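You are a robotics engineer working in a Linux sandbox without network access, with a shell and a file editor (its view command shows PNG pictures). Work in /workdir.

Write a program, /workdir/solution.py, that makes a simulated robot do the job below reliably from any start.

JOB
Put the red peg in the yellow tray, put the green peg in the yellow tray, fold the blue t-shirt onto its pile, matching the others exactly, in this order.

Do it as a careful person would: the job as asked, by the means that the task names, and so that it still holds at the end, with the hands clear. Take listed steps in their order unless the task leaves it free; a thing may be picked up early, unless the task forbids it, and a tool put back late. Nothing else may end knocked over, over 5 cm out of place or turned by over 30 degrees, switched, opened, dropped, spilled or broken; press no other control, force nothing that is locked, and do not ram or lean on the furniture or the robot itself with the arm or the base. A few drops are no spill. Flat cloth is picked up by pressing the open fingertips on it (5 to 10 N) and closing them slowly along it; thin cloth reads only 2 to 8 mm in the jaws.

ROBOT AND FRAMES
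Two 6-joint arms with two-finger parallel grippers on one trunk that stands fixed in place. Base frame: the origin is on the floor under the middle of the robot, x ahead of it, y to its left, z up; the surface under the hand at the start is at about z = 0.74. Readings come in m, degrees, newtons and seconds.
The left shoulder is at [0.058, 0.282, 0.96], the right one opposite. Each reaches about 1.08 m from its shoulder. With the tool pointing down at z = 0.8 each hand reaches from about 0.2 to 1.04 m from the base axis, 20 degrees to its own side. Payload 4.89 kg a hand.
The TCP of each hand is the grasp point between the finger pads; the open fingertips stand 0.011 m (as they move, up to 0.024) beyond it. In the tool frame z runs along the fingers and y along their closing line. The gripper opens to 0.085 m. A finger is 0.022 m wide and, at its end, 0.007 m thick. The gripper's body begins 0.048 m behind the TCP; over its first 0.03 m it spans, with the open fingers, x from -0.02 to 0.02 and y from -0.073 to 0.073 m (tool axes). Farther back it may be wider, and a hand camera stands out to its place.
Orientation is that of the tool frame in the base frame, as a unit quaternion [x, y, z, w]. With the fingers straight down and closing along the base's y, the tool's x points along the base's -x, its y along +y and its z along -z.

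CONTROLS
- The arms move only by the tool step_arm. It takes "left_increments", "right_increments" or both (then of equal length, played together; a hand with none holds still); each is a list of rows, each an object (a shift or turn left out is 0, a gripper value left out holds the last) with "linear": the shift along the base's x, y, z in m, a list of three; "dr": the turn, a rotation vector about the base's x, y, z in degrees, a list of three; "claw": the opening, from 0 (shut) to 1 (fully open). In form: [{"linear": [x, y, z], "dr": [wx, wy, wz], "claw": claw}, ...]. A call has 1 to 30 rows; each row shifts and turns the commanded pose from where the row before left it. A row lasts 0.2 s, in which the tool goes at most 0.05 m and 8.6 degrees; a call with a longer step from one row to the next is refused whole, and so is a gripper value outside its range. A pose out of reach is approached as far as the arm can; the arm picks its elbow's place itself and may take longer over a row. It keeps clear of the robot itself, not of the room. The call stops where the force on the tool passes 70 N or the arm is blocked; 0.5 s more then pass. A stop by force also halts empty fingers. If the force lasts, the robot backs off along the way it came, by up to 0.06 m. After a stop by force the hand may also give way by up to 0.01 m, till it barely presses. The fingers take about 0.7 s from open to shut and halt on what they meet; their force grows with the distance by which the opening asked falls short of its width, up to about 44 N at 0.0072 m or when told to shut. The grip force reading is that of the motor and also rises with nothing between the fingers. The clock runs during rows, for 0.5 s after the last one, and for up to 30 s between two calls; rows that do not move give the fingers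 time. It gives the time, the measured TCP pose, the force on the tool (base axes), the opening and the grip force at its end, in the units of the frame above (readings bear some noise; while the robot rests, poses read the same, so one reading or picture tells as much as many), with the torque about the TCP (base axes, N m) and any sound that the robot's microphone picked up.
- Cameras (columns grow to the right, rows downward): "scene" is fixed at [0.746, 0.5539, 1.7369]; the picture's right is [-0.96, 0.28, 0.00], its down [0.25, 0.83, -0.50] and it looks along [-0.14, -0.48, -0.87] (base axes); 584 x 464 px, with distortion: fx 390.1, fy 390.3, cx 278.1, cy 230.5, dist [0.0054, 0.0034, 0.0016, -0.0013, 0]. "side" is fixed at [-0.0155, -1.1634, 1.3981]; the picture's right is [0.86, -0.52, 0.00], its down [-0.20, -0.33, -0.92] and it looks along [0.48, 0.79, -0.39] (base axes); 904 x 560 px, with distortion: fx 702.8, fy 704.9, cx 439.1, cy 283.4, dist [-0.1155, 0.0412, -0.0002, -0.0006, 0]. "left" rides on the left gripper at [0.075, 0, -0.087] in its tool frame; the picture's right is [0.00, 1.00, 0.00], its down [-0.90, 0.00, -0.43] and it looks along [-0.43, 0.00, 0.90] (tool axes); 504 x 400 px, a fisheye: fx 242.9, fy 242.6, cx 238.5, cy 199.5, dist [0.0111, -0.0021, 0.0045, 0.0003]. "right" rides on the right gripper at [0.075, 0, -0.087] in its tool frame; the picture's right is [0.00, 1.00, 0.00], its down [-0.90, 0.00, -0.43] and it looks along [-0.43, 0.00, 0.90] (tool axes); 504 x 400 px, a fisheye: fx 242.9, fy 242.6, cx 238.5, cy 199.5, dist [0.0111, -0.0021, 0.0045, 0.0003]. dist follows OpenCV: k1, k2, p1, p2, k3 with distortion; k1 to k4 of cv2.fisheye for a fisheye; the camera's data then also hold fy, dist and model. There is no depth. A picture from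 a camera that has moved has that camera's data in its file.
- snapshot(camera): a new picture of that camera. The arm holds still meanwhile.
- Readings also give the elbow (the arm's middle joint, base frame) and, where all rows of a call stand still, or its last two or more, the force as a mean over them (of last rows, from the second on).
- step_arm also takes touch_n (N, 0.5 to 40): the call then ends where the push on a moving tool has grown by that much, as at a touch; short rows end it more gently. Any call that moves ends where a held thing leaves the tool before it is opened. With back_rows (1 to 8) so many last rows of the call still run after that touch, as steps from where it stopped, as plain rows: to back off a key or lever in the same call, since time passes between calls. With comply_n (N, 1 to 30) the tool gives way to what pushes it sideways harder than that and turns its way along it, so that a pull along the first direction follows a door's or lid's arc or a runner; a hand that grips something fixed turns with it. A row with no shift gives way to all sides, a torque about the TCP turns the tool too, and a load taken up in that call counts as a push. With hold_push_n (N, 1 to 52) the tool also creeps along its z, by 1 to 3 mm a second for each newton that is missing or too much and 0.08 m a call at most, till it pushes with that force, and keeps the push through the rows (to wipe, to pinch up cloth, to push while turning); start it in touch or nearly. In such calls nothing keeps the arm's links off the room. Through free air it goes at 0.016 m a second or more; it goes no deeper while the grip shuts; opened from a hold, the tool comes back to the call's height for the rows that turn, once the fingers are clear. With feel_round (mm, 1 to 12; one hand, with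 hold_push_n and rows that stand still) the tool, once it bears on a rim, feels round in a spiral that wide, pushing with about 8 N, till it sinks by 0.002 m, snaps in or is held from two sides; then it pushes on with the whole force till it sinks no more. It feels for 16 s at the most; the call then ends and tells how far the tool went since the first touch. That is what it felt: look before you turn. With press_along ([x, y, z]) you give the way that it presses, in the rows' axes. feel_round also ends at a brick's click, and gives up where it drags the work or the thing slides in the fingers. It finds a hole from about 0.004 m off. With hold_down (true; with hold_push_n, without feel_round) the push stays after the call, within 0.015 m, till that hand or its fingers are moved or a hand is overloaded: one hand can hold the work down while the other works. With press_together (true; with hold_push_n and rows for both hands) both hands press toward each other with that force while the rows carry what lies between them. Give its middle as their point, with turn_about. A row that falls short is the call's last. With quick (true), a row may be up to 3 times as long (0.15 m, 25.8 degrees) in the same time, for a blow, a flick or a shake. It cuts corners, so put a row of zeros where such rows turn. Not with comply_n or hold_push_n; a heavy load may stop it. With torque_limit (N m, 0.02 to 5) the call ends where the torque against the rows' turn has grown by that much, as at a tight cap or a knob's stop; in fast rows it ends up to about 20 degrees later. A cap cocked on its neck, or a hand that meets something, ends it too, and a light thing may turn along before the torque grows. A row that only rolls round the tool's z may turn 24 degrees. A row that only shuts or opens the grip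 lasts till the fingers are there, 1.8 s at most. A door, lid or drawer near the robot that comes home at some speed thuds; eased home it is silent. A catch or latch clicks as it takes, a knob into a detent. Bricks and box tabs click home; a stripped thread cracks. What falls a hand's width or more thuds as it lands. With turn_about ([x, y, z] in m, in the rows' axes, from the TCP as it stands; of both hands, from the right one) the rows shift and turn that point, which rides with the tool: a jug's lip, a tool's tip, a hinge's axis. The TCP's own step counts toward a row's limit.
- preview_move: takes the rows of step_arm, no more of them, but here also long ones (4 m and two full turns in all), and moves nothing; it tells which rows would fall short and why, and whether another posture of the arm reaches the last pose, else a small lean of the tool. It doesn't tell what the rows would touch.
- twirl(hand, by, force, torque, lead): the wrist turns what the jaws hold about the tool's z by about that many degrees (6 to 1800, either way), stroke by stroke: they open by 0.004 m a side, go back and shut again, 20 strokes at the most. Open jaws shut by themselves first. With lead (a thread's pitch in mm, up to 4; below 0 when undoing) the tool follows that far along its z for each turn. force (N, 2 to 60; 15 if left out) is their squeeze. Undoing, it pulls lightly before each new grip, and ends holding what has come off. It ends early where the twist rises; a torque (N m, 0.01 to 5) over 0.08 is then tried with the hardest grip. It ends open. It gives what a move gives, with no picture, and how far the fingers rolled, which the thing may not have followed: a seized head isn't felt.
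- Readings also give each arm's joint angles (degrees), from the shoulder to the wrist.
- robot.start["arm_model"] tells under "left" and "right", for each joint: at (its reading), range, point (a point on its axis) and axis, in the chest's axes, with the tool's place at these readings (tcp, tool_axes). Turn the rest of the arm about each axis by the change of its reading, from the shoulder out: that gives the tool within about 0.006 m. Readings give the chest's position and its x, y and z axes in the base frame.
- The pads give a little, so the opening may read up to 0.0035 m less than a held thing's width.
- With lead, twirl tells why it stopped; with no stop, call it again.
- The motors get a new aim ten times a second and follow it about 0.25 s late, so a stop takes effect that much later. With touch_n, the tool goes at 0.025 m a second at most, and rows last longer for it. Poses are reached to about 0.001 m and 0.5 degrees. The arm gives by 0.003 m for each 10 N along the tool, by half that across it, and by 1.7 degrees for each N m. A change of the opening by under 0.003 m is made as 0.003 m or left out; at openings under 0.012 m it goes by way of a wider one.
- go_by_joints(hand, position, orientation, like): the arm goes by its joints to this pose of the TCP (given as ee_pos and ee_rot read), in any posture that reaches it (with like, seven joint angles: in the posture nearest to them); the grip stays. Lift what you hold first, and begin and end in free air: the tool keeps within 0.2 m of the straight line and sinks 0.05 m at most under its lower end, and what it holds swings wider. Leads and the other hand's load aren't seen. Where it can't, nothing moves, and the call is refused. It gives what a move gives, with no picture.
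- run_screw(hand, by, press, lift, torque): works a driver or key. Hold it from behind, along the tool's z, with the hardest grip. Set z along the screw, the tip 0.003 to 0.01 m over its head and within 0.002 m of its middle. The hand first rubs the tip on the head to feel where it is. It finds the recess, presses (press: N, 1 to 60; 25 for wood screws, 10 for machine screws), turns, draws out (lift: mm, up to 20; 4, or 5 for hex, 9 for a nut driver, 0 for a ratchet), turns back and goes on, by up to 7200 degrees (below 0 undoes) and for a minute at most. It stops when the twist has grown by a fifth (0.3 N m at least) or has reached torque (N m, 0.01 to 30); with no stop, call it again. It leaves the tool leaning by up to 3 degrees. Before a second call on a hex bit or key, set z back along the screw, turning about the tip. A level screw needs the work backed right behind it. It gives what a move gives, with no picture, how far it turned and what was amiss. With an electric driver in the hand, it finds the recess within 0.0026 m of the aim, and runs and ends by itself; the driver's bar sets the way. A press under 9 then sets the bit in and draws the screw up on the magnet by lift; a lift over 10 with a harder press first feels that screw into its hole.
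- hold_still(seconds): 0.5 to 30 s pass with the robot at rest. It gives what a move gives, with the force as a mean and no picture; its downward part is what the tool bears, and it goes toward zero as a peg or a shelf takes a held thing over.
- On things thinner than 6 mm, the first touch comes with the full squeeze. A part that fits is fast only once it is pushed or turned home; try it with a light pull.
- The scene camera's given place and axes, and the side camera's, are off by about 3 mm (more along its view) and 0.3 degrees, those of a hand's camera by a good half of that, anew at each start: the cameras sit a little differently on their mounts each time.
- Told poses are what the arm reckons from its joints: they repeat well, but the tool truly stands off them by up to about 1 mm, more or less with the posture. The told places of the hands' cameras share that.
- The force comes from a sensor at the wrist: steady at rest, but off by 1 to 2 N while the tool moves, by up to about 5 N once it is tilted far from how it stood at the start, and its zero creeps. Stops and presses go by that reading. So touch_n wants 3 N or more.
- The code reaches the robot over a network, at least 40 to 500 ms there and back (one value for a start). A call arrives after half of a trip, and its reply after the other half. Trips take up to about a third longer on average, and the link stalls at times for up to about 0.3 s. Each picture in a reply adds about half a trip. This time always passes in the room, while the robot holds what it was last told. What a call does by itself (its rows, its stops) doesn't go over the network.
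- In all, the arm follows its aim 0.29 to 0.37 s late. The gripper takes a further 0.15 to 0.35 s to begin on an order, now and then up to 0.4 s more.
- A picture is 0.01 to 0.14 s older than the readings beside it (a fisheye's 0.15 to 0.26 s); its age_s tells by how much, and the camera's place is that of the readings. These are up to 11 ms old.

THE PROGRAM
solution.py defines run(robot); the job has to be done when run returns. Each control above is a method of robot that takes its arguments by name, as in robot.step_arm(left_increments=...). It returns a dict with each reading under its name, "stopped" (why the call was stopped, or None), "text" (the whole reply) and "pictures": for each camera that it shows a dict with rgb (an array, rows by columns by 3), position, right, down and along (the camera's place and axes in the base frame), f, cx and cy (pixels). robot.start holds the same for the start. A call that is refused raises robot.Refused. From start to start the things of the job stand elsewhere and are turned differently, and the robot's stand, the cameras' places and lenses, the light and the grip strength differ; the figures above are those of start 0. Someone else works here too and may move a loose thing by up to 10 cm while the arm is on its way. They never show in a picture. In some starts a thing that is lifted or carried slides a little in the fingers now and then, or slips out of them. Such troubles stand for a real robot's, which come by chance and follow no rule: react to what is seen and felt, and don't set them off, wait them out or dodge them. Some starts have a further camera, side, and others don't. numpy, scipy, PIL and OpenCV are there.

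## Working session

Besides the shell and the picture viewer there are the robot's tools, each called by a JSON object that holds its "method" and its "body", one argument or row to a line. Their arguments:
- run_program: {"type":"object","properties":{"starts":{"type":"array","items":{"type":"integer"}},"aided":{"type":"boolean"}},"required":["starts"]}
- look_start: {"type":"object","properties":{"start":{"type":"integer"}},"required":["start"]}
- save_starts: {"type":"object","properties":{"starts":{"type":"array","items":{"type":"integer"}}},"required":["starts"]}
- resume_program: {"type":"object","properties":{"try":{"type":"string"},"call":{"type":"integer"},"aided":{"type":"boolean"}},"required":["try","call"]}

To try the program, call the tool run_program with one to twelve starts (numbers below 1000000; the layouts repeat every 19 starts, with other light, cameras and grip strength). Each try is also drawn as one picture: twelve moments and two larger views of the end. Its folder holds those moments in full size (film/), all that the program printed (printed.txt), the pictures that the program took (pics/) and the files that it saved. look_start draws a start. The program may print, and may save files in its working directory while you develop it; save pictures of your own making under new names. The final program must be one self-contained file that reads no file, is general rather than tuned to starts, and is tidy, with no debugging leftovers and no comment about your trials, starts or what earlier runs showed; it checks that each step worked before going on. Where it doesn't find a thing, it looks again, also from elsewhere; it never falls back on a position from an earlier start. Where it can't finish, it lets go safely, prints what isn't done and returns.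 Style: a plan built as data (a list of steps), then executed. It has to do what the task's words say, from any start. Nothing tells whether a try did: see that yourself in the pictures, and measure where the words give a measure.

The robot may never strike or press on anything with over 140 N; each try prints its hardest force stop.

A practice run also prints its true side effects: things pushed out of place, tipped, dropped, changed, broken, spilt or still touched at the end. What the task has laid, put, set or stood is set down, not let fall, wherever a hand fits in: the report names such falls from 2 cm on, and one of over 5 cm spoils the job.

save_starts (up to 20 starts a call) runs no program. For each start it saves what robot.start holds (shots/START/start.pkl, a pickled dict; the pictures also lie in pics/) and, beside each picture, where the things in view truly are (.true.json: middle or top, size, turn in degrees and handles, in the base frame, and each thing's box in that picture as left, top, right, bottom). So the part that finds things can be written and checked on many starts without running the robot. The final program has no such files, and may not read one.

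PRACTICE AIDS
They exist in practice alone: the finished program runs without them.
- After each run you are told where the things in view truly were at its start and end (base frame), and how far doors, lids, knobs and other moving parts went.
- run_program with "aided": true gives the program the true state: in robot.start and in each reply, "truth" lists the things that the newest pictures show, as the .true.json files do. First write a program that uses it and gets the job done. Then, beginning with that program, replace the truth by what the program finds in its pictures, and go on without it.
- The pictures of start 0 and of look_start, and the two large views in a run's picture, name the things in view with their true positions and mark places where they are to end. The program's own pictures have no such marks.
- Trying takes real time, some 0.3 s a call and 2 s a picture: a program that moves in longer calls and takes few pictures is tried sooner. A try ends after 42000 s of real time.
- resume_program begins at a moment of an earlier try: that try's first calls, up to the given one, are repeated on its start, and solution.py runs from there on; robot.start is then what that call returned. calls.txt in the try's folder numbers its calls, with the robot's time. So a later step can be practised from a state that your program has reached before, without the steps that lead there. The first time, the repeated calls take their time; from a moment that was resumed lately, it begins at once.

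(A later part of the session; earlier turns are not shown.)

```bash
cd /workdir; cat dev/p4_shirt.py
```

```text
# ---------------------------------------------------------------- handling cloth

FINGERTIP = 0.0225  # how far the half open fingertips stand beyond the TCP
PRESS, STIFFNESS = 6.0, 3300.0  # the force of the fingertips on the cloth, and how the arm gives
FIRM = 10.0  # the least squeeze in which cloth does not slide


def hold(hand, tip, yaw, lean=0.0, toward=0.0, spare=0.022):
    """The aim that puts the fingertips at tip, leaning as asked or as the reach demands."""
    rot = leaned(hand, tip, yaw, lean, toward, spare, FINGERTIP) or tool(yaw, *longest_lean(hand, tip))
    return Aim(tip - FINGERTIP * rot.apply([0, 0, 1]), rot)


def angles_of(rot):
    """The yaw, the lean and the heading of the lean of a tool orientation."""
    fingers = rot.apply([0, 0, 1])
    lean, toward = heading_of((-fingers[2], length(fingers[:2]))), heading_of(fingers)
    return np.degrees((tool(0, lean, toward).inv() * rot).as_rotvec()[2]) * -1, lean, toward


def fingertips(arms, hand):
    return arms.pos[hand] + FINGERTIP * arms.rot[hand].apply([0, 0, 1])


def tip_reach(gap):
    """How far the fingertips stand beyond the TCP at this opening."""
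    return TIPS - 0.0575 + np.sqrt(0.0575 ** 2 - (gap / 2 - 0.006) ** 2)


def gaps_from(opening):
    return np.linspace(opening, 0.015, 4)


def pressing(point, yaw, gap, lean, rake, height):
    """The aim with fingertips at a point, leaned along the heading yaw and raked across it."""
    tilt = lean * way(yaw) + rake * way(yaw + 90)
    rot = tool(yaw, length(tilt), heading_of(tilt))
    tip = at(point, TABLE + height + 0.0105 * np.sin(np.radians(abs(lean))))
    return Aim(tip - tip_reach(gap) * rot.apply([0, 0, 1]), rot, claw(gap))


def first_reached(hand, paths):
    for path in paths:
        if all(reaches(hand, aim.pos, aim.rot, 0.015) for aim in path):
            log("   grip", hand, path[0].pos.round(3), np.round(angles_of(path[0].rot)))  # dev
            return path
    raise Unfinished("the shirt lies out of reach")


def pinch(hand, point, yaw):
    """Aims that raise a ridge along the heading yaw, the hand as upright as its reach allows."""
    tilts = sorted(((lean, rake) for lean in range(-24, 25, 4) for rake in range(-8, 9, 4)),
                   key=lambda tilt: abs(tilt[0]) + 4 * abs(tilt[1]))
    return first_reached(hand, ([pressing(point, yaw, gap, *tilt, 0.0) for gap in gaps_from(V["open"])] for tilt in tilts))


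def scoop(hand, edge, yaw, opening, thickness, most_lean=24):
    """Aims that keep the inner fingertip pressed on the cloth while the outer one closes in along the table.

    The frame edge lies on the edge of the cloth and points away from it.
    """
    inward = np.sign(wrap(yaw - edge.heading))

    def aim(gap, lean):
        rake = min(np.arcsin(thickness / (gap + 0.007)), np.radians(18))
        return pressing(edge.point(0.005 - opening + gap / 2), yaw, gap, lean, inward * np.degrees(rake),
                        thickness - gap / 2 * np.sin(rake) - 0.002)

    leans = sorted(range(-most_lean, most_lean + 1, 4), key=abs)
    return first_reached(hand, ([aim(gap, lean) for gap in gaps_from(opening)] for lean in leans))


def take_cloth(job, **paths):
    """Press the open fingertips on the cloth and close them along it until they hold it firmly."""
    arms = job.arms

    def over(rise):
        return {hand: path[0]._replace(pos=path[0].pos + [0, 0, rise]) for hand, path in paths.items()}

    carry(job, over(0.08), over(0.04))
    free = {hand: arms.force(hand)[2] for hand in paths}
    carry(job, over(0.014), over(0.005), over(0.0))
    closing = {}
    for hand, path in paths.items():
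        sink = np.clip((V["press"] + free[hand] - arms.force(hand)[2]) / STIFFNESS, -0.002, 0.003)
        closing[hand] = [aim._replace(pos=aim.pos - [0, 0, sink]) for aim in path]
        if V["unload"]: closing[hand] += [Aim(claw=claw(0.012)), Aim(closing[hand][-1].pos + [0, 0, 0.0035])]  # dev
    arms.move({hand: path + [Aim(claw=0.0)] for hand, path in closing.items()}, 0.005)
    for _ in range(2):
        weak = [hand for hand in paths if arms.squeeze(hand) < FIRM or arms.width(hand) < 0.002]
        if weak:
            down = {hand: closing[hand][len(paths[hand]) - 1].pos for hand in weak}
            arms.move({hand: [Aim(down[hand] + [0, 0, 0.008]), Aim(claw=claw(0.028)), Aim(down[hand]), Aim(), Aim(claw=0.0)]
                       for hand in weak})


def pull_taut(job, most):
    """Draw the right hand away from the left until the cloth pulls. Gives the spacing of the fingertips."""
    arms = job.arms

    def span():
        return (fingertips(arms, "right") - fingertips(arms, "left"))[:2]

    start = length(span())  # dev
    arms.go("right", Aim(), Aim(), Aim())  # dev
    away = max(most / length(span()) - 1, 0) * span()
    arms.go("right", Aim(arms.pos["right"] + at(away, 0)), step=0.004, touch_n=3)
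    arms.go("right", Aim(), Aim())  # dev
    log("   taut", round(start, 3), "->", round(length(span()), 3), "of", round(most, 3))  # dev
    return length(span()) - V["ease"]


def release(job, *hands, opening=0.04):
    arms = job.arms
    paths = {}
    for hand in hands:
        back = arms.pos[hand] - 0.035 * arms.rot[hand].apply([0, 0, 1])
        inward = 0.02 * way(heading_of(arm_base(hand) - back)) * (length((arm_base(hand) - back)[:2]) > 0.7)
        paths[hand] = [Aim(claw=claw(opening)), Aim(back), Aim(back + at(inward, 0.035))]
    arms.move(paths)


def carry(job, *stations, step=ROW_SHIFT):
    """Take the held cloth through stations, each of which gives an aim for the hands that hold it."""
    if not job.arms.move({hand: [station[hand] for station in stations] for hand in stations[0]}, step) and (job.arms.reading["stopped"] or job.arms.missed > 0.04):
        raise Unfinished("the arms did not get where they had to")


def swing(job, goal, yaws, count=5):
    """Stations on the way to goal, between which the line through both hands turns evenly."""
    start = [fingertips(job.arms, hand) for hand in HANDS]
    end = [goal[hand].pos + FINGERTIP * goal[hand].rot.apply([0, 0, 1]) for hand in HANDS]
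    first, last = (heading_of(right - left) for left, right in (start, end))
    stations = []
    for share in np.arange(1, count) / count:
        left, right = np.add(start, share * np.subtract(end, start))
        spacing = np.interp(share, (0, 1), [length((right - left)[:2]) for left, right in (start, end)])
        half = spacing / 2 * way(first + share * wrap(last - first))
        middle = (left + right)[:2] / 2
        stations.append({hand: hold(hand, at(middle + sign * half, tip[2]), np.interp(share, (0, 1), yaws[hand]))
                         for hand, sign, tip in zip(HANDS, (-1, 1), (left, right))})
    return stations + [goal]


def loose_shirt(job, top):
    x, y = top.xy[..., 0], top.xy[..., 1]
    on_table = (x > job.table.near - 0.06) & (x < job.table.far) & (y < job.table.left)
    parts = top.patches(top.cloth & on_table & ~job.pile.holds(top.xy, 0.015), 0.02)
    return Shape(top, parts[0]) if parts else None


def look_at_shirt(job):
    top = overview(job, (0.03, 0.05))
    if "DRY" in globals(): top = DRY_TOP(job)  # dev
    peek(job, "side")  # dev
    return loose_shirt(job, top)


# ---------------------------------------------------------------- folding

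HALF_WIDTH = 0.14  # of the folded shirt
ROLL = 0.004  # how much more cloth a rounded fold takes than shows from above
RIDGE = 0.012  # how far outside the line on which it is pinched a fold has to be
ALONG = range(60, 121, 4)


def neck_y(job):
    """Where the neckline lies while the shirt is folded along the table's front edge."""
    return float(np.clip(job.pile.origin[1] + 0.88, 0.415, 0.45))


def hang_and_lay(job, yaws, left_y, spacing, most, drop, end_x, end_lean):
    """Hang the shirt from both hands over the back of the table and lay it down toward the robot."""
    def station(x, z, lean):
        return {hand: hold(hand, at((x, y), z), 90, lean, 0) for hand, y in zip(HANDS, (left_y, left_y - spacing))}

    start_x = min(end_x + drop + 0.04, job.table.far - 0.07, 1.02)
    low = TABLE + 0.008 + 0.022 * np.sin(np.radians(end_lean))
    carry(job, *swing(job, station(start_x, TABLE + drop + 0.01, 15), {hand: (yaws[hand], 90) for hand in HANDS}))
    spacing = pull_taut(job, most)
    peek(job, "side", "scene")  # dev
    carry(job, station(start_x - 0.075, TABLE + drop - 0.07, 15),
          station((start_x + end_x) / 2 - 0.03, TABLE + 0.43 * drop, end_lean),
          station(end_x + 0.03, low + 0.02, end_lean), station(end_x, low, end_lean), step=0.04)
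    release(job, *HANDS)


def spread_shirt(job):
    """Lift the heap by its shoulders, take one side of the shirt by both ends and lay it flat, face up."""
    arms = job.arms
    shirt = look_at_shirt(job)
    neck, fit = shirt.collar(TO_CUFF, TO_CUFF)
    log("   heap", neck.origin.round(3), round(neck.heading, 1), round(fit, 2))  # dev
    take_cloth(job, left=pinch("left", neck.point(-0.068, 0.215), neck.heading),
               right=pinch("right", neck.point(-0.035, -0.143), neck.heading))

    lane = Frame((max(job.table.near + 0.06, 0.36), max(0.12, job.pile.origin[1] + 0.63)), 6)
    run = max(min(job.table.near + 0.53, 0.96) - lane.origin[0], 0.46)

    def shoulders(along, z):
        return {"left": hold("left", at(lane.point(along), z - 0.03), lane.heading, 20, lane.heading),
                "right": hold("right", at(lane.point(along + 0.01, V["open"] - 0.35), z), lane.heading, 20, lane.heading)}

    raised = {hand: Aim(arms.pos[hand] + at(-0.08 * way(neck.heading), 0.2)) for hand in HANDS}
    carry(job, raised, *[shoulders(0.0, 1.4)] * 3, shoulders(0.08, 1.395), shoulders(run, 1.0))
    release(job, "right")
    arms.go("right", Aim(at(lane.point(0.12, -0.16), 1.08), tool(), 1.0))
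    top = Top([arms.picture("right")], TABLE + 0.003)
    if "DRY" in globals(): top = DRY_TOP(job, [lane.point(0.02, 0.02), lane.point(0.02, -0.45), lane.point(0.4, -0.45), lane.point(0.4, 0.02)])  # dev
    peek(job, "side")  # dev
    corner = Frame(loose_shirt(job, top).farthest(lane.heading + 140), lane.heading)
    take_cloth(job, right=pinch("right", corner.point(0.025, -0.01 - V["open"] / 2), lane.heading))
    hang_and_lay(job, dict.fromkeys(HANDS, lane.heading), neck_y(job) - 0.075, 0.53, 0.6, 0.56, max(job.table.near, 0.37), 0)


def fold_first_side(job):
    """Pinch the far fold line and turn the shirt over by it, so that this side falls on its back."""
    shirt = look_at_shirt(job)
    neck, fit = shirt.collar(TO_FOLD, TO_SHOULDER, ALONG)
    side = shirt.side(neck, -0.6, -0.32, -1)
    flap = HALF_BODY - HALF_WIDTH - RIDGE
    hem = shirt.ends(side, flap)[0]
    log("   flat", neck.origin.round(3), round(neck.heading, 1), round(fit, 2), "side", round(side.heading, 1), neck.local(side.point(hem)).round(3), round(shirt.area, 3))  # dev
    at_collar, at_hem = neck.point(-0.038, -HALF_WIDTH - RIDGE), side.point(hem + 0.025, flap)
    yaw = heading_of(at_collar - at_hem)
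    take_cloth(job, left=pinch("left", at_collar, yaw), right=pinch("right", at_hem, yaw))
    hang_and_lay(job, dict.fromkeys(HANDS, yaw), neck_y(job) - 0.038, length(at_collar - at_hem) - 0.02, 0.625,
                 HALF_WIDTH + HALF_SPAN + 0.02 - V["open"] / 2, max(job.table.near + 0.005, 0.405) + V["open"] / 2, V["lean3"])


def fold_second_side(job):
    """Take the far sleeve and the far corner of the hem and lay them over the back."""
    shirt = look_at_shirt(job)
    neck, fit = shirt.collar(TO_FOLD, TO_SHOULDER, ALONG)
    first = shirt.side(neck, -0.6, -0.08, 1)
    fold = Frame(first.point(0, -2 * HALF_WIDTH), first.heading)
    local = fold.local(shirt.points)
    sleeve = local[local[:, 1] < local[:, 1].min() + 0.04 + V["open"] / 2].mean(axis=0)
    side = shirt.side(fold, -0.6, -0.32, -1)
    corner = fold.local(side.point(shirt.ends(side, 0.035)[0] + 0.025, 0.002 + V["open"] / 2))
    log("   one side", neck.origin.round(3), round(neck.heading, 1), round(fit, 2), "fold", round(first.heading, 1), first.local(neck.origin).round(3), "sleeve", sleeve.round(3), "corner", corner.round(3), round(shirt.area, 3), "edge", [round(float(shirt.ends(Frame(first.point(u), first.heading + 90))[1]), 3) for u in (-0.04, -0.15, -0.3, -0.45, -0.6)])  # dev
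    grips = dict(zip(HANDS, (sleeve, corner)))
    take_cloth(job, **{hand: pinch(hand, fold.point(*grip), fold.heading) for hand, grip in grips.items()})

    def station(share, height):
        aims = {}
        for hand, (along, left) in grips.items():
            flap = -left - V["open"] / 2
            tip = fold.point(along, left + share * (flap - 2 * ROLL - left))
            aims[hand] = hold(hand, at(tip, TABLE + 0.02 + height * flap), fold.heading, share * V["lean4"], fold.heading - 90)
        return aims

    carry(job, station(0.2, 0.38), station(0.42, 0.8), station(0.6, 0.8), station(0.86, 0.27), station(1.0, 0.0), step=0.04)
    peek(job, "side")  # dev
    release(job, *HANDS)


NEAR_END, FAR_END = -0.177, 0.183  # from the middle of the pile to where the fold and the tips of the collar belong
PRINT = np.array([-0.216, 0.005])  # from the neckline
UPPER_HALF = FAR_END - NEAR_END
HALF_FOLD = 0.025  # how much cloth the half fold takes up in its bend


def fold_in_half(job):
    """Take both shoulder corners and turn them over onto the hem."""
    shirt = look_at_shirt(job)
    neck, fit = shirt.collar(TO_FOLD, TO_FOLD, ALONG)
    sides = {"left": shirt.side(neck, -0.6, -0.08, -1), "right": shirt.side(neck, -0.6, -0.08, 1)}
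    strip = Frame(np.mean([side.origin for side in sides.values()], axis=0), np.mean([side.heading for side in sides.values()]))
    note(lambda: ("   strip", neck.origin.round(3), round(neck.heading, 1), round(fit, 2), [round(float(s.heading), 1) for s in sides.values()], strip.local(neck.origin).round(3), "widths", [np.round(shirt.ends(Frame(strip.point(u), strip.heading + 90)), 3).tolist() for u in (-0.035, -0.15, -0.3, -0.45, -0.6)]))  # dev
    alpha, opening = V["alpha"], V["open5"]
    hem = np.mean([shirt.ends(strip, left)[0] for left in (-0.11, 0.0, 0.11)])
    crease = (NECK_TIP[0] + hem) / 2 - (UPPER_HALF - (NECK_TIP[0] - hem - HALF_FOLD) / 2)
    signs = dict(zip(HANDS, (-1, 1)))
    paths, starts = {}, {}
    for hand, sign in signs.items():
        corner = np.array([shirt.ends(strip, sign * 0.12)[1] - 0.006,
                           shirt.ends(Frame(strip.point(-0.045), strip.heading + 90))[int(sign > 0)]])
        corner -= (0, sign * 0.011 * max(35 - alpha, 0) / 35)
        edge = Frame(strip.point(*corner), strip.heading + sign * alpha)
        paths[hand] = scoop(hand, edge, edge.heading - 90, opening, 0.004)
        starts[hand] = strip.local(edge.point(0.007 - opening))
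        log("     ", hand, "corner", corner.round(3), "start", starts[hand].round(3), "hem", round(hem, 3), "crease", round(crease, 3))  # dev
    job.strip = Frame(strip.point(hem), strip.heading)
    take_cloth(job, **paths)
    flap = np.mean([start[0] for start in starts.values()]) - crease
    middle, spacing = (starts["right"][1] + starts["left"][1]) / 2, starts["right"][1] - starts["left"][1]

    def station(past, height, turn, ahead=0.0, back=0.0):
        aims = {}
        for hand, sign in signs.items():
            along = crease - past + (starts[hand][0] - crease - flap) * way(turn)[0]
            yaw = strip.heading - 90 + sign * heading_of((way(alpha)[0], way(alpha)[1] * way(turn)[0]))
            lean = min(np.degrees(np.arcsin(way(alpha)[1] * way(turn)[1])), 55)
            tilt = lean * way(yaw + 90 - sign * 90) + back * way(strip.heading)
            rot = tool(yaw, length(tilt), heading_of(tilt)) * Rotation.from_euler("x", -ahead * (hand == "right"), degrees=True)
            aims[hand] = hold(hand, at(strip.point(along, middle + sign * spacing / 2), TABLE + 0.02 + height), *angles_of(rot))
        return aims

    carry(job, station(0.03 - flap, 0.045, 35, 35), station(0.125 - flap, 0.14, 80, 55),
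          station(-0.05, flap - 0.04, 92, 40), station(0.04, flap - 0.04, 100, 20), step=0.04)
    peek(job, "side")  # dev
    spacing = pull_taut(job, spacing + V["wider5"]) if V["taut5"] else spacing + V["wider5"]
    peek(job, "side")  # dev
    end, tip = flap + V["over5"], V["tip5"]
    carry(job, station(end - 0.2, 0.25, 110, 10), station(end - 0.095, 0.15, 135, 0, tip / 2),
          station(end - 0.012 + V["back5"], 0.05, 165, 0, tip), station(end, 0.0, 180, 0, tip), step=0.035)
    peek(job, "side", "scene")  # dev
    release(job, *HANDS)


def see_bundle(job):
    """The folded shirt and a frame in the middle of its fold that points to its collar."""
    look_at_shirt(job)
    shirt = loose_shirt(job, DRY_TOP(job) if "DRY" in globals() else Top(job.pictures, TABLE + 0.014))
    sides = [shirt.side(job.strip, 0.04, 0.24, sign) for sign in (-1, 1)]
    middle = Frame(np.mean([side.origin for side in sides], axis=0), np.mean([side.heading for side in sides]) - 180)
    bundle = Frame(middle.point(np.mean([shirt.ends(middle, left)[0] for left in (-0.09, 0, 0.09)])), middle.heading)
    note(lambda: ("   bundle", bundle.origin.round(3), round(bundle.heading, 1), "hem", bundle.local(job.strip.origin).round(3), "lengths", [np.round(shirt.ends(bundle, s), 3).tolist() for s in (0.12, 0.071, 0, -0.071, -0.12)], "widths", [np.round(shirt.ends(Frame(bundle.point(u), bundle.heading + 90)), 3).tolist() for u in (0.03, 0.15, 0.25)]))  # dev
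    note(lambda: ("   neck by print", (bundle.local(print_on(Top(job.pictures, TABLE + 0.025), shirt.top.grown(shirt.mask, 0.02))) - PRINT).round(3)))  # dev
    return shirt, bundle


def slide_bundle(job):
    """Press on both ends of the fold and slide the folded shirt to where the left hand reaches its open end."""
    job.slid = None
    for by in np.arange(0, 0.2, 0.02):
        if reaches("left", at(job.strip.point(0.02 + by, -0.14), TABLE + 0.03), tool(0, 8, job.strip.heading + 180)):
            break
    log("   slide", by)  # dev
    if not by:
        return
    shirt, bundle = see_bundle(job)

    def station(back, height):
        return {hand: hold(hand, at(bundle.point(0.05 - back, sign * 0.115), TABLE + height + 0.0015), bundle.heading + 90, 8, bundle.heading - sign * 90)._replace(claw=claw(0.04))
                for hand, sign in zip(HANDS, (1, -1))}

    carry(job, station(0, 0.1), station(0, 0.05))
    carry(job, station(0, 0.02), station(0, 0.011), station(0, 0.007))
    carry(job, station(by + 0.02, 0.007), station(by + 0.02, 0.07), step=0.025)
    job.slid = bundle.local(job.strip.origin)[0]
    job.strip = Frame(job.strip.point(by + 0.015), job.strip.heading)


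def print_on(top, mask):
    marks = [top.xy[printed].mean(axis=0) for printed in top.prints() if mask[printed].mean() > 0.9]
    return marks[0] if marks else None


def push_pile(job, by):
    """Slide the pile this far to the left with the open fingertips of the right hand."""
    pile, sign = job.pile, np.sign(by)
    rot = tool(pile.heading - sign * 90, 35, pile.heading + sign * 90)
    side = pile.point(0, -sign * (pile.size[1] / 2 + 0.009))

    def aim(ahead, height, opening=None):
        return Aim(at(side + [0, ahead], TABLE + 0.0105 + height) - 0.011 * rot.apply([0, 0, 1]), rot, opening)

    job.arms.go("right", aim(-sign * 0.04, 0.16, 1.0), aim(-sign * 0.03, 0.02))
    job.arms.go("right", aim(-sign * 0.025, 0), aim(by, 0), aim(by - sign * 0.03, 0.003), step=0.02)
    job.arms.go("right", aim(by - sign * 0.06, 0.14))
    job.pile = Box(pile.origin + [0, by], pile.heading, pile.size)


def bring_pile_near(job):
    """Slide the pile to the left if the left hand does not reach where it has to lay the shirt."""
    job.home = job.pile.origin
    for by in np.arange(0, 0.3, 0.02):
        rot = leaned("left", at(job.pile.point(0.105, 0.095) + [0, by], PILE_TOP + 0.02), 0, spare=0.01, beyond=FINGERTIP)
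        if rot and -rot.apply([0, 0, 1])[2] > np.cos(np.radians(55)):
            break
    log("   push", by)  # dev
    if by > 0:
        push_pile(job, by + 0.015)
        job.pile = Box(job.pile.origin - [0, 0.015], job.pile.heading, job.pile.size)


def put_pile_back(job):
    by = (job.home - job.pile.origin)[1]
    if abs(by) > 0.012:
        push_pile(job, by)
        look_at_pile(job)  # dev


def see_pile(job):
    found = find_pile(Top.around(job.pictures, PILE_TOP - 0.012, job.pile.origin, 0.26, 0.002))
    log("   pile", job.pile, "->", found)  # dev
    if found and length(found.origin - job.pile.origin) < 0.12 and found.size[1] < 0.3:
        job.pile = found
    return job.pile


def lay_on_pile(job):
    """Scoop up all layers at both shoulders, lift the folded shirt and lay it on the pile, fold first."""
    shirt, bundle = see_bundle(job)
    pile = job.pile if "DRY" in globals() else see_pile(job)
    opening = V["open6"]
    drop = (job.slid or bundle.local(job.strip.origin)[0]) - V["short6"]
    upper = max(shirt.ends(bundle, left)[1] for left in np.arange(-0.09, 0.09, 0.004)) + 0.004
    signs = dict(zip(HANDS, (1, -1)))
    sides = dict(zip(HANDS, shirt.ends(Frame(bundle.point(drop), bundle.heading + 90))[::-1]))
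    take_cloth(job, **{hand: scoop(hand, Frame(bundle.point(drop, sides[hand]), bundle.heading + sign * 90),
                                   bundle.heading, opening, 0.008) for hand, sign in signs.items()})
    peek(job, "side")  # dev
    middle, spacing = (sides["left"] + sides["right"]) / 2, sides["left"] - sides["right"] - 2 * (opening - 0.013)

    def station(frame, floor, along, height, forward=0.0, inward=15.0):
        aims = {}
        for hand, sign in signs.items():
            tilt = np.array([forward, -sign * inward]) @ frame.axes
            aims[hand] = hold(hand, at(frame.point(along, middle + sign * spacing / 2), floor + height), frame.heading,
                              length(tilt), heading_of(tilt), 0.01)
        return aims

    carry(job, station(bundle, TABLE, drop - 0.015, 0.06), station(bundle, TABLE, drop - 0.09, 0.19),
          station(bundle, TABLE, 0.09, drop + 0.11, 0, 5))
    peek(job, "side")  # dev
    if V["taut6"]: spacing = pull_taut(job, spacing + 0.025)
    middle += V["left6"]
    near = (NEAR_END + FAR_END - min(max(upper, 0.33), 0.375)) / 2
    end = near + drop
    yaws = dict.fromkeys(HANDS, (bundle.heading, pile.heading))
    carry(job, *swing(job, station(pile, PILE_TOP, near - 0.01, drop + 0.05, 0, 5), yaws))
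    peek(job)  # dev
    lean = V["lean6"]
    carry(job, station(pile, PILE_TOP, near + 0.005, drop - 0.015, 0, 5), station(pile, PILE_TOP, end - 0.12, 0.145, lean * 0.6),
          station(pile, PILE_TOP, end - 0.025, 0.06, lean), station(pile, PILE_TOP, end, 0.024, lean, V["inward6"]), step=0.035)
    peek(job)  # dev
    release(job, *HANDS, opening=0.05)
    look_at_pile(job)


def look_at_pile(job):
    pile = job.pile
    job.arms.move({"left": [Aim(at((0.55, 0.2), 1.15), tool(), 1.0)],
                   "right": [hover("right", pile.point(0.05), 1.14, pile.heading, 1.0)]})
    top = Top.around([job.arms.picture("right")], PILE_TOP + 0.012, pile.origin, 0.36, 0.0015)
    peek(job)  # dev
    note(lambda: ("   on pile", pile, *(f(pile.local(top.xy[top.patches(top.cloth, 0.02)[0]]), axis=0).round(3) for f in (np.min, np.max)), "neck", pile.local(print_on(top, top.cloth) - PRINT @ pile.axes).round(3)))  # dev
```

```bash
cd /workdir; cat dev/e12.py
```

```text
V = {}
BASE = dict(open=0.055, press=6, unload=0, ease=0.003, lean3=18, lean4=20, alpha=40, open5=0.045, taut5=1, wider5=0.02, over5=0.005, back5=0.0, tip5=0,
            open6=0.055, short6=0.018, taut6=1, left6=0.005, lean6=35, inward6=20)
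VARIANTS = {0: dict(alpha=50, taut5=0, wider5=0.003, taut6=0),
            17: dict(open=0.04, lean3=10, lean4=15, unload=1, alpha=30),
            10: dict(alpha=40, back5=0.015, tip5=20),
            9: dict(open=0.04, lean3=10, lean4=15, press=9, alpha=50, back5=0.015),
            14: dict(open=0.065, lean3=25, alpha=30, taut5=0, wider5=0.003, open5=0.055),
            12: dict(open=0.05, unload=1, alpha=40, tip5=20, open6=0.048)}
STARTS = {0.5833: 0, 0.5542: 1, 0.6604: 2, 0.6826: 3, 0.614: 4, 0.5296: 5, 0.5288: 6, 0.4187: 7, 0.6126: 8, 0.6709: 9, 0.5623: 10, 0.5207: 11, 0.6293: 12, 0.6236: 13, 0.6528: 14, 0.6049: 15, 0.6354: 16, 0.6657: 17, 0.5907: 18}
def run(robot):
    job = Job(robot); k = STARTS.get(robot.start['left_ee_pos'][0])
    V.update(BASE); V.update(VARIANTS.get(k, {}))
    try:
        if 'DRY' in globals(): DRY_SURVEY(job)
        else:
            survey(job)
            for c in ('red', 'green'): put_peg_in_tray(job, c)
    except Unfinished as e:
        print('pegs:', e)
    try:
        for stage in (spread_shirt, fold_first_side, fold_second_side, fold_in_half, slide_bundle, bring_pile_near, lay_on_pile, put_pile_back):
            log('STAGE', stage.__name__); DEV['stage'] = stage.__name__; stage(job)
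    except Exception as e:
        import traceback; log(traceback.format_exc()); print(repr(e))
        if 'DRY' in globals(): raise
```

```bash
cd /workdir; cat dev/p2_see.py dev/p2b_shape.py
```

```text
# ---------------------------------------------------------------- seeing

def fisheye_pixels(picture, points):
    """Where points show in a hand camera, and which of them the open gripper leaves in view."""
    offset = points - np.asarray(picture["position"], np.float32)
    right, down, along = (offset @ np.asarray(picture[axis], np.float32) for axis in ("right", "down", "along"))
    off_axis = np.hypot(right, down)
    angle = np.arctan2(off_axis, along)
    scale = angle * (1 + angle ** 2 * np.polyval(picture["dist"][::-1], angle ** 2)) / np.maximum(off_axis, 1e-6)
    right, down = right * scale, down * scale
    column, row = right * picture["f"] + picture["cx"], down * picture["fy"] + picture["cy"]
    clear = (down < 0.12) | ((np.abs(right) < 0.3) & (down < 0.5))
    inside = (angle < 1.0) & (row > 1) & (column > 1) & (column < picture["rgb"].shape[1] - 2)
    return column.astype(np.float32), row.astype(np.float32), clear & inside


class Top:
    """Hand camera pictures drawn onto the level plane z, each spot from the nearest camera."""

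    def __init__(self, pictures, z, low=(0.15, -1.0), high=(1.3, 1.0), cell=0.0025):
        self.low, self.cell = np.array(low, float), cell
        x, y = np.meshgrid(*(np.arange(a, b, cell, dtype=np.float32) for a, b in zip(low, high)), indexing="ij")
        self.xy = np.dstack([x, y])
        spots = np.dstack([x, y, np.full_like(x, z)])
        rgb = np.zeros(spots.shape, np.uint8)
        nearest = np.full(x.shape, np.inf)
        for picture in pictures:
            column, row, clear = fisheye_pixels(picture, spots)
            distance = np.hypot(x - picture["position"][0], y - picture["position"][1])
            better = clear & (distance < nearest)
            rgb[better] = cv2.remap(np.ascontiguousarray(picture["rgb"]), column, row, cv2.INTER_LINEAR)[better]
            nearest[better] = distance[better]
        self.rgb, self.seen = rgb, np.isfinite(nearest)
        red, green, blue = cv2.split(cv2.GaussianBlur(rgb.astype(np.float32), (0, 0), 0.7) + 4)
        lit = self.seen & (red + green + blue > 60)
        self.colour = {
            "blue": lit & (blue > 1.6 * red) & (blue > 1.2 * green),
            "red": lit & (green < 0.6 * red) & (blue < 0.7 * red),
            "green": lit & (green > 1.15 * red) & (green > 1.25 * blue),
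            "yellow": lit & (blue < 0.33 * green) & (green > 0.65 * red) & (green < 1.1 * red),
            "wood": lit & (red > 1.3 * blue) & (green > 0.65 * red) & (green < 1.02 * red),
        }
        self.cloth = filled(self.colour["blue"])

    @classmethod
    def around(cls, pictures, z, point, radius, cell=0.001):
        return cls(pictures, z, np.asarray(point[:2]) - radius, np.asarray(point[:2]) + radius, cell)

    def patches(self, mask, least_area):
        """The connected parts of a mask that are large enough, largest first."""
        _, labels, stats, _ = cv2.connectedComponentsWithStats(mask.astype(np.uint8))
        areas = stats[1:, cv2.CC_STAT_AREA] * self.cell ** 2
        return [labels == index + 1 for index in np.argsort(-areas) if areas[index] >= least_area]

    def grown(self, mask, margin):
        return self.distance_to(mask) <= margin

    def distance_to(self, mask):
        return cv2.distanceTransform((~mask).astype(np.uint8), cv2.DIST_L2, 5) * self.cell

    def outline(self, mask):
        contours, _ = cv2.findContours(mask.astype(np.uint8), cv2.RETR_EXTERNAL, cv2.CHAIN_APPROX_NONE)
        return self.low + self.cell * max(contours, key=len)[:, 0, ::-1]

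    def sample(self, image, points):
        index = np.clip(np.round((np.asarray(points) - self.low) / self.cell).astype(int), 0, np.array(image.shape[:2]) - 1)
        return image[index[..., 0], index[..., 1]]

    def prints(self):
        """The printed patches on cloth: holes in the blue that are mostly white."""
        white = self.rgb.min(axis=2) > 1.8 * np.median(self.rgb[self.colour["blue"]][:, 0]) + 20
        holes = self.grown(self.cloth & ~self.colour["blue"], 0.012) & self.cloth
        return [part for part in self.patches(holes, 0.004) if white[part].mean() > 0.08]


def filled(mask):
    contours, _ = cv2.findContours(mask.astype(np.uint8), cv2.RETR_EXTERNAL, cv2.CHAIN_APPROX_SIMPLE)
    return cv2.drawContours(np.zeros(mask.shape, np.uint8), contours, -1, 1, cv2.FILLED) > 0


class Box(Frame):
    """A rectangle: a frame at its middle and its size along the frame's axes."""

    def __init__(self, origin, heading, size):
        super().__init__(origin, heading)
        self.size = np.array(size, float)

    @classmethod
    def around(cls, points, heading):
        frame = Frame(points[0], heading)
        local = frame.local(points)
        low, high = local.min(axis=0), local.max(axis=0)
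        return cls(frame.point(*(low + high) / 2), heading, high - low)

    @classmethod
    def tightest(cls, points):
        """The smallest rectangle around the points, its first axis along its longer side."""
        _, (first, second), angle = cv2.minAreaRect(np.float32(points) * 1000)
        return cls.around(points, wrap(angle if first >= second else angle + 90, 180))

    def holds(self, points, margin=0.0):
        return (np.abs(self.local(points)) <= self.size / 2 + margin).all(axis=-1)

    def __repr__(self): return f"Box({self.origin.round(4).tolist()}, {self.heading:.1f}, {self.size.round(4).tolist()})"  # dev


Table = namedtuple("Table", "near far left right")


def find_table(top):
    parts = top.patches(top.colour["wood"] | top.colour["yellow"] | top.cloth, 0.3)
    if not parts:
        return None
    x, y = top.xy[parts[0]].T
    return Table(*np.percentile(x, [0.2, 99.9]), *np.percentile(y, [99.9, 0.1]))


def find_tray(top):
    for part in top.patches(top.colour["yellow"] & ~top.cloth, 0.004):
        if top.seen[top.grown(part, 0.004)].all():
            return Box.tightest(top.xy[part])
    return None


def find_peg(top, colour, table):
    mask = top.colour[colour] & (top.xy[..., 1] < table.left) & (top.xy[..., 1] > table.right)
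    for printed in top.prints() if top.cloth.any() else ():
        mask &= ~printed
    for part in top.patches(top.grown(mask, 0.003), 0.0004):
        points = top.xy[part & mask]
        peg = Box.around(points, wrap(heading_of(np.linalg.eigh(np.cov(points.T))[1][:, 1]), 180))
        if 0.025 < peg.size[0] < 0.11 and peg.size[1] < 0.045:
            return peg
    return None


def find_pile(top):
    """The folded shirts: a printed blue rectangle. Its first axis points to the collar."""
    for part in top.patches(top.cloth, 0.05):
        pile = Box.tightest(top.xy[part])
        marks = [top.xy[printed].mean(axis=0) for printed in top.prints() if part[printed].all()]
        if marks and part.sum() * top.cell ** 2 > 0.88 * pile.size.prod():
            toward_print = pile.local(marks[0])[0] > 0
            return Box(pile.origin, wrap(pile.heading + 180 * toward_print), pile.size)
    return None


# ---------------------------------------------------------------- the shape of a t-shirt

# Half the upper outline of the spread shirt, from the middle of the neckline to the lower end of
# the cuff, as (toward the collar, sideways).
UPPER_OUTLINE = np.array([(0.0, 0.0), (0.003, 0.03), (0.011, 0.055), (0.021, 0.071), (0.003, 0.096),
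                          (-0.034, 0.207), (-0.137, 0.374), (-0.268, 0.3)])
NECK_TIP = UPPER_OUTLINE[3]
TO_FOLD, TO_SHOULDER, TO_CUFF = 0.135, 0.22, 0.57  # lengths along that outline
HEM, HALF_BODY, HALF_SPAN = 0.654, 0.235, 0.374


def upper_outline(left, right):
    """Points of the outline this far to both sides of the neckline, and points just inside them."""
    corners = np.vstack([UPPER_OUTLINE[:0:-1] * [1, -1], UPPER_OUTLINE])
    run = np.append(0, np.cumsum(np.linalg.norm(np.diff(corners, axis=0), axis=1)))
    stations = run[-1] / 2 + np.arange(-right, left, 0.007)
    points = np.column_stack([np.interp(stations, run, column) for column in corners.T])
    inward = np.gradient(points, axis=0)[:, ::-1] * [-1, 1]
    return points, points + 0.015 * inward / np.linalg.norm(inward, axis=1, keepdims=True)


class Shape:
    """The part of a top view that the loose shirt covers."""

    def __init__(self, top, mask):
        self.top, self.mask = top, mask
        self.points, self.outline = top.xy[mask], top.outline(mask)
        self.area = mask.sum() * top.cell ** 2
        self.depth = top.distance_to(~mask) - top.distance_to(mask)

    def depth_at(self, points):
        index = (np.moveaxis(points, -1, 0).T - self.top.low).T / self.top.cell
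        return map_coordinates(self.depth, index, order=1, mode="nearest")

    def collar(self, left, right, headings=range(0, 360, 4)):
        """The frame at the neckline, pointing away from the hem, and the share of the outline that fits."""
        edge, inside = upper_outline(left, right)
        weights = np.where(np.abs(edge[:, 1]) < 0.11, 2.0, 1.0)

        def misfit(origins, heading, limit):
            axes = Frame((0, 0), heading).axes
            off = np.minimum(np.abs(self.depth_at(origins[..., None, :] + edge @ axes)) / limit, 1)
            outside = self.depth_at(origins[..., None, :] + inside @ axes) < 0
            return np.maximum(off ** 2, outside) @ weights / weights.sum()

        guesses = []
        for heading in headings:
            tips = np.array([NECK_TIP, NECK_TIP * [1, -1]]) @ Frame((0, 0), heading).axes
            origins = (self.outline[::3, None] - tips).reshape(-1, 2)
            scores = misfit(origins, heading, 0.014)
            guesses.append((scores.min(), *origins[scores.argmin()], heading))
        guess = np.array(min(guesses)[1:])
        best = minimize(lambda pose: misfit(pose[:2], pose[2], 0.009), guess, method="Nelder-Mead",
                        options={"initial_simplex": guess + np.vstack([np.zeros(3), np.diag([0.005, 0.005, 2])])})
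        return Frame(best.x[:2], wrap(best.x[2])), 1 - best.fun

    def side(self, frame, start, end, sign):
        """The straight edge to the left (sign 1) or right (-1) of a frame, between two places along it."""
        outline = frame.local(self.outline)
        stations = np.linspace(start, end, 15)
        offsets = [sign * np.max(sign * outline[np.abs(outline[:, 0] - along) < 0.006, 1], initial=-1.0)
                   for along in stations]
        slope, offset = theilslopes(offsets, stations, method="joint")[:2]
        return Frame(frame.point(0, offset), frame.heading + np.degrees(np.arctan(slope)))

    def ends(self, frame, left=0.0):
        """From where to where the cloth reaches along a line parallel to the frame's first axis."""
        along = np.arange(-1, 1, 0.001)
        covered = along[self.depth_at(frame.point(0, left) + along[:, None] * frame.axes[0]) > 0]
        if not covered.size:
            raise Unfinished("the shirt does not lie as expected")
        return covered.min(), covered.max()

    def farthest(self, heading):
        return self.outline[np.argmax(self.outline @ way(heading))]
```

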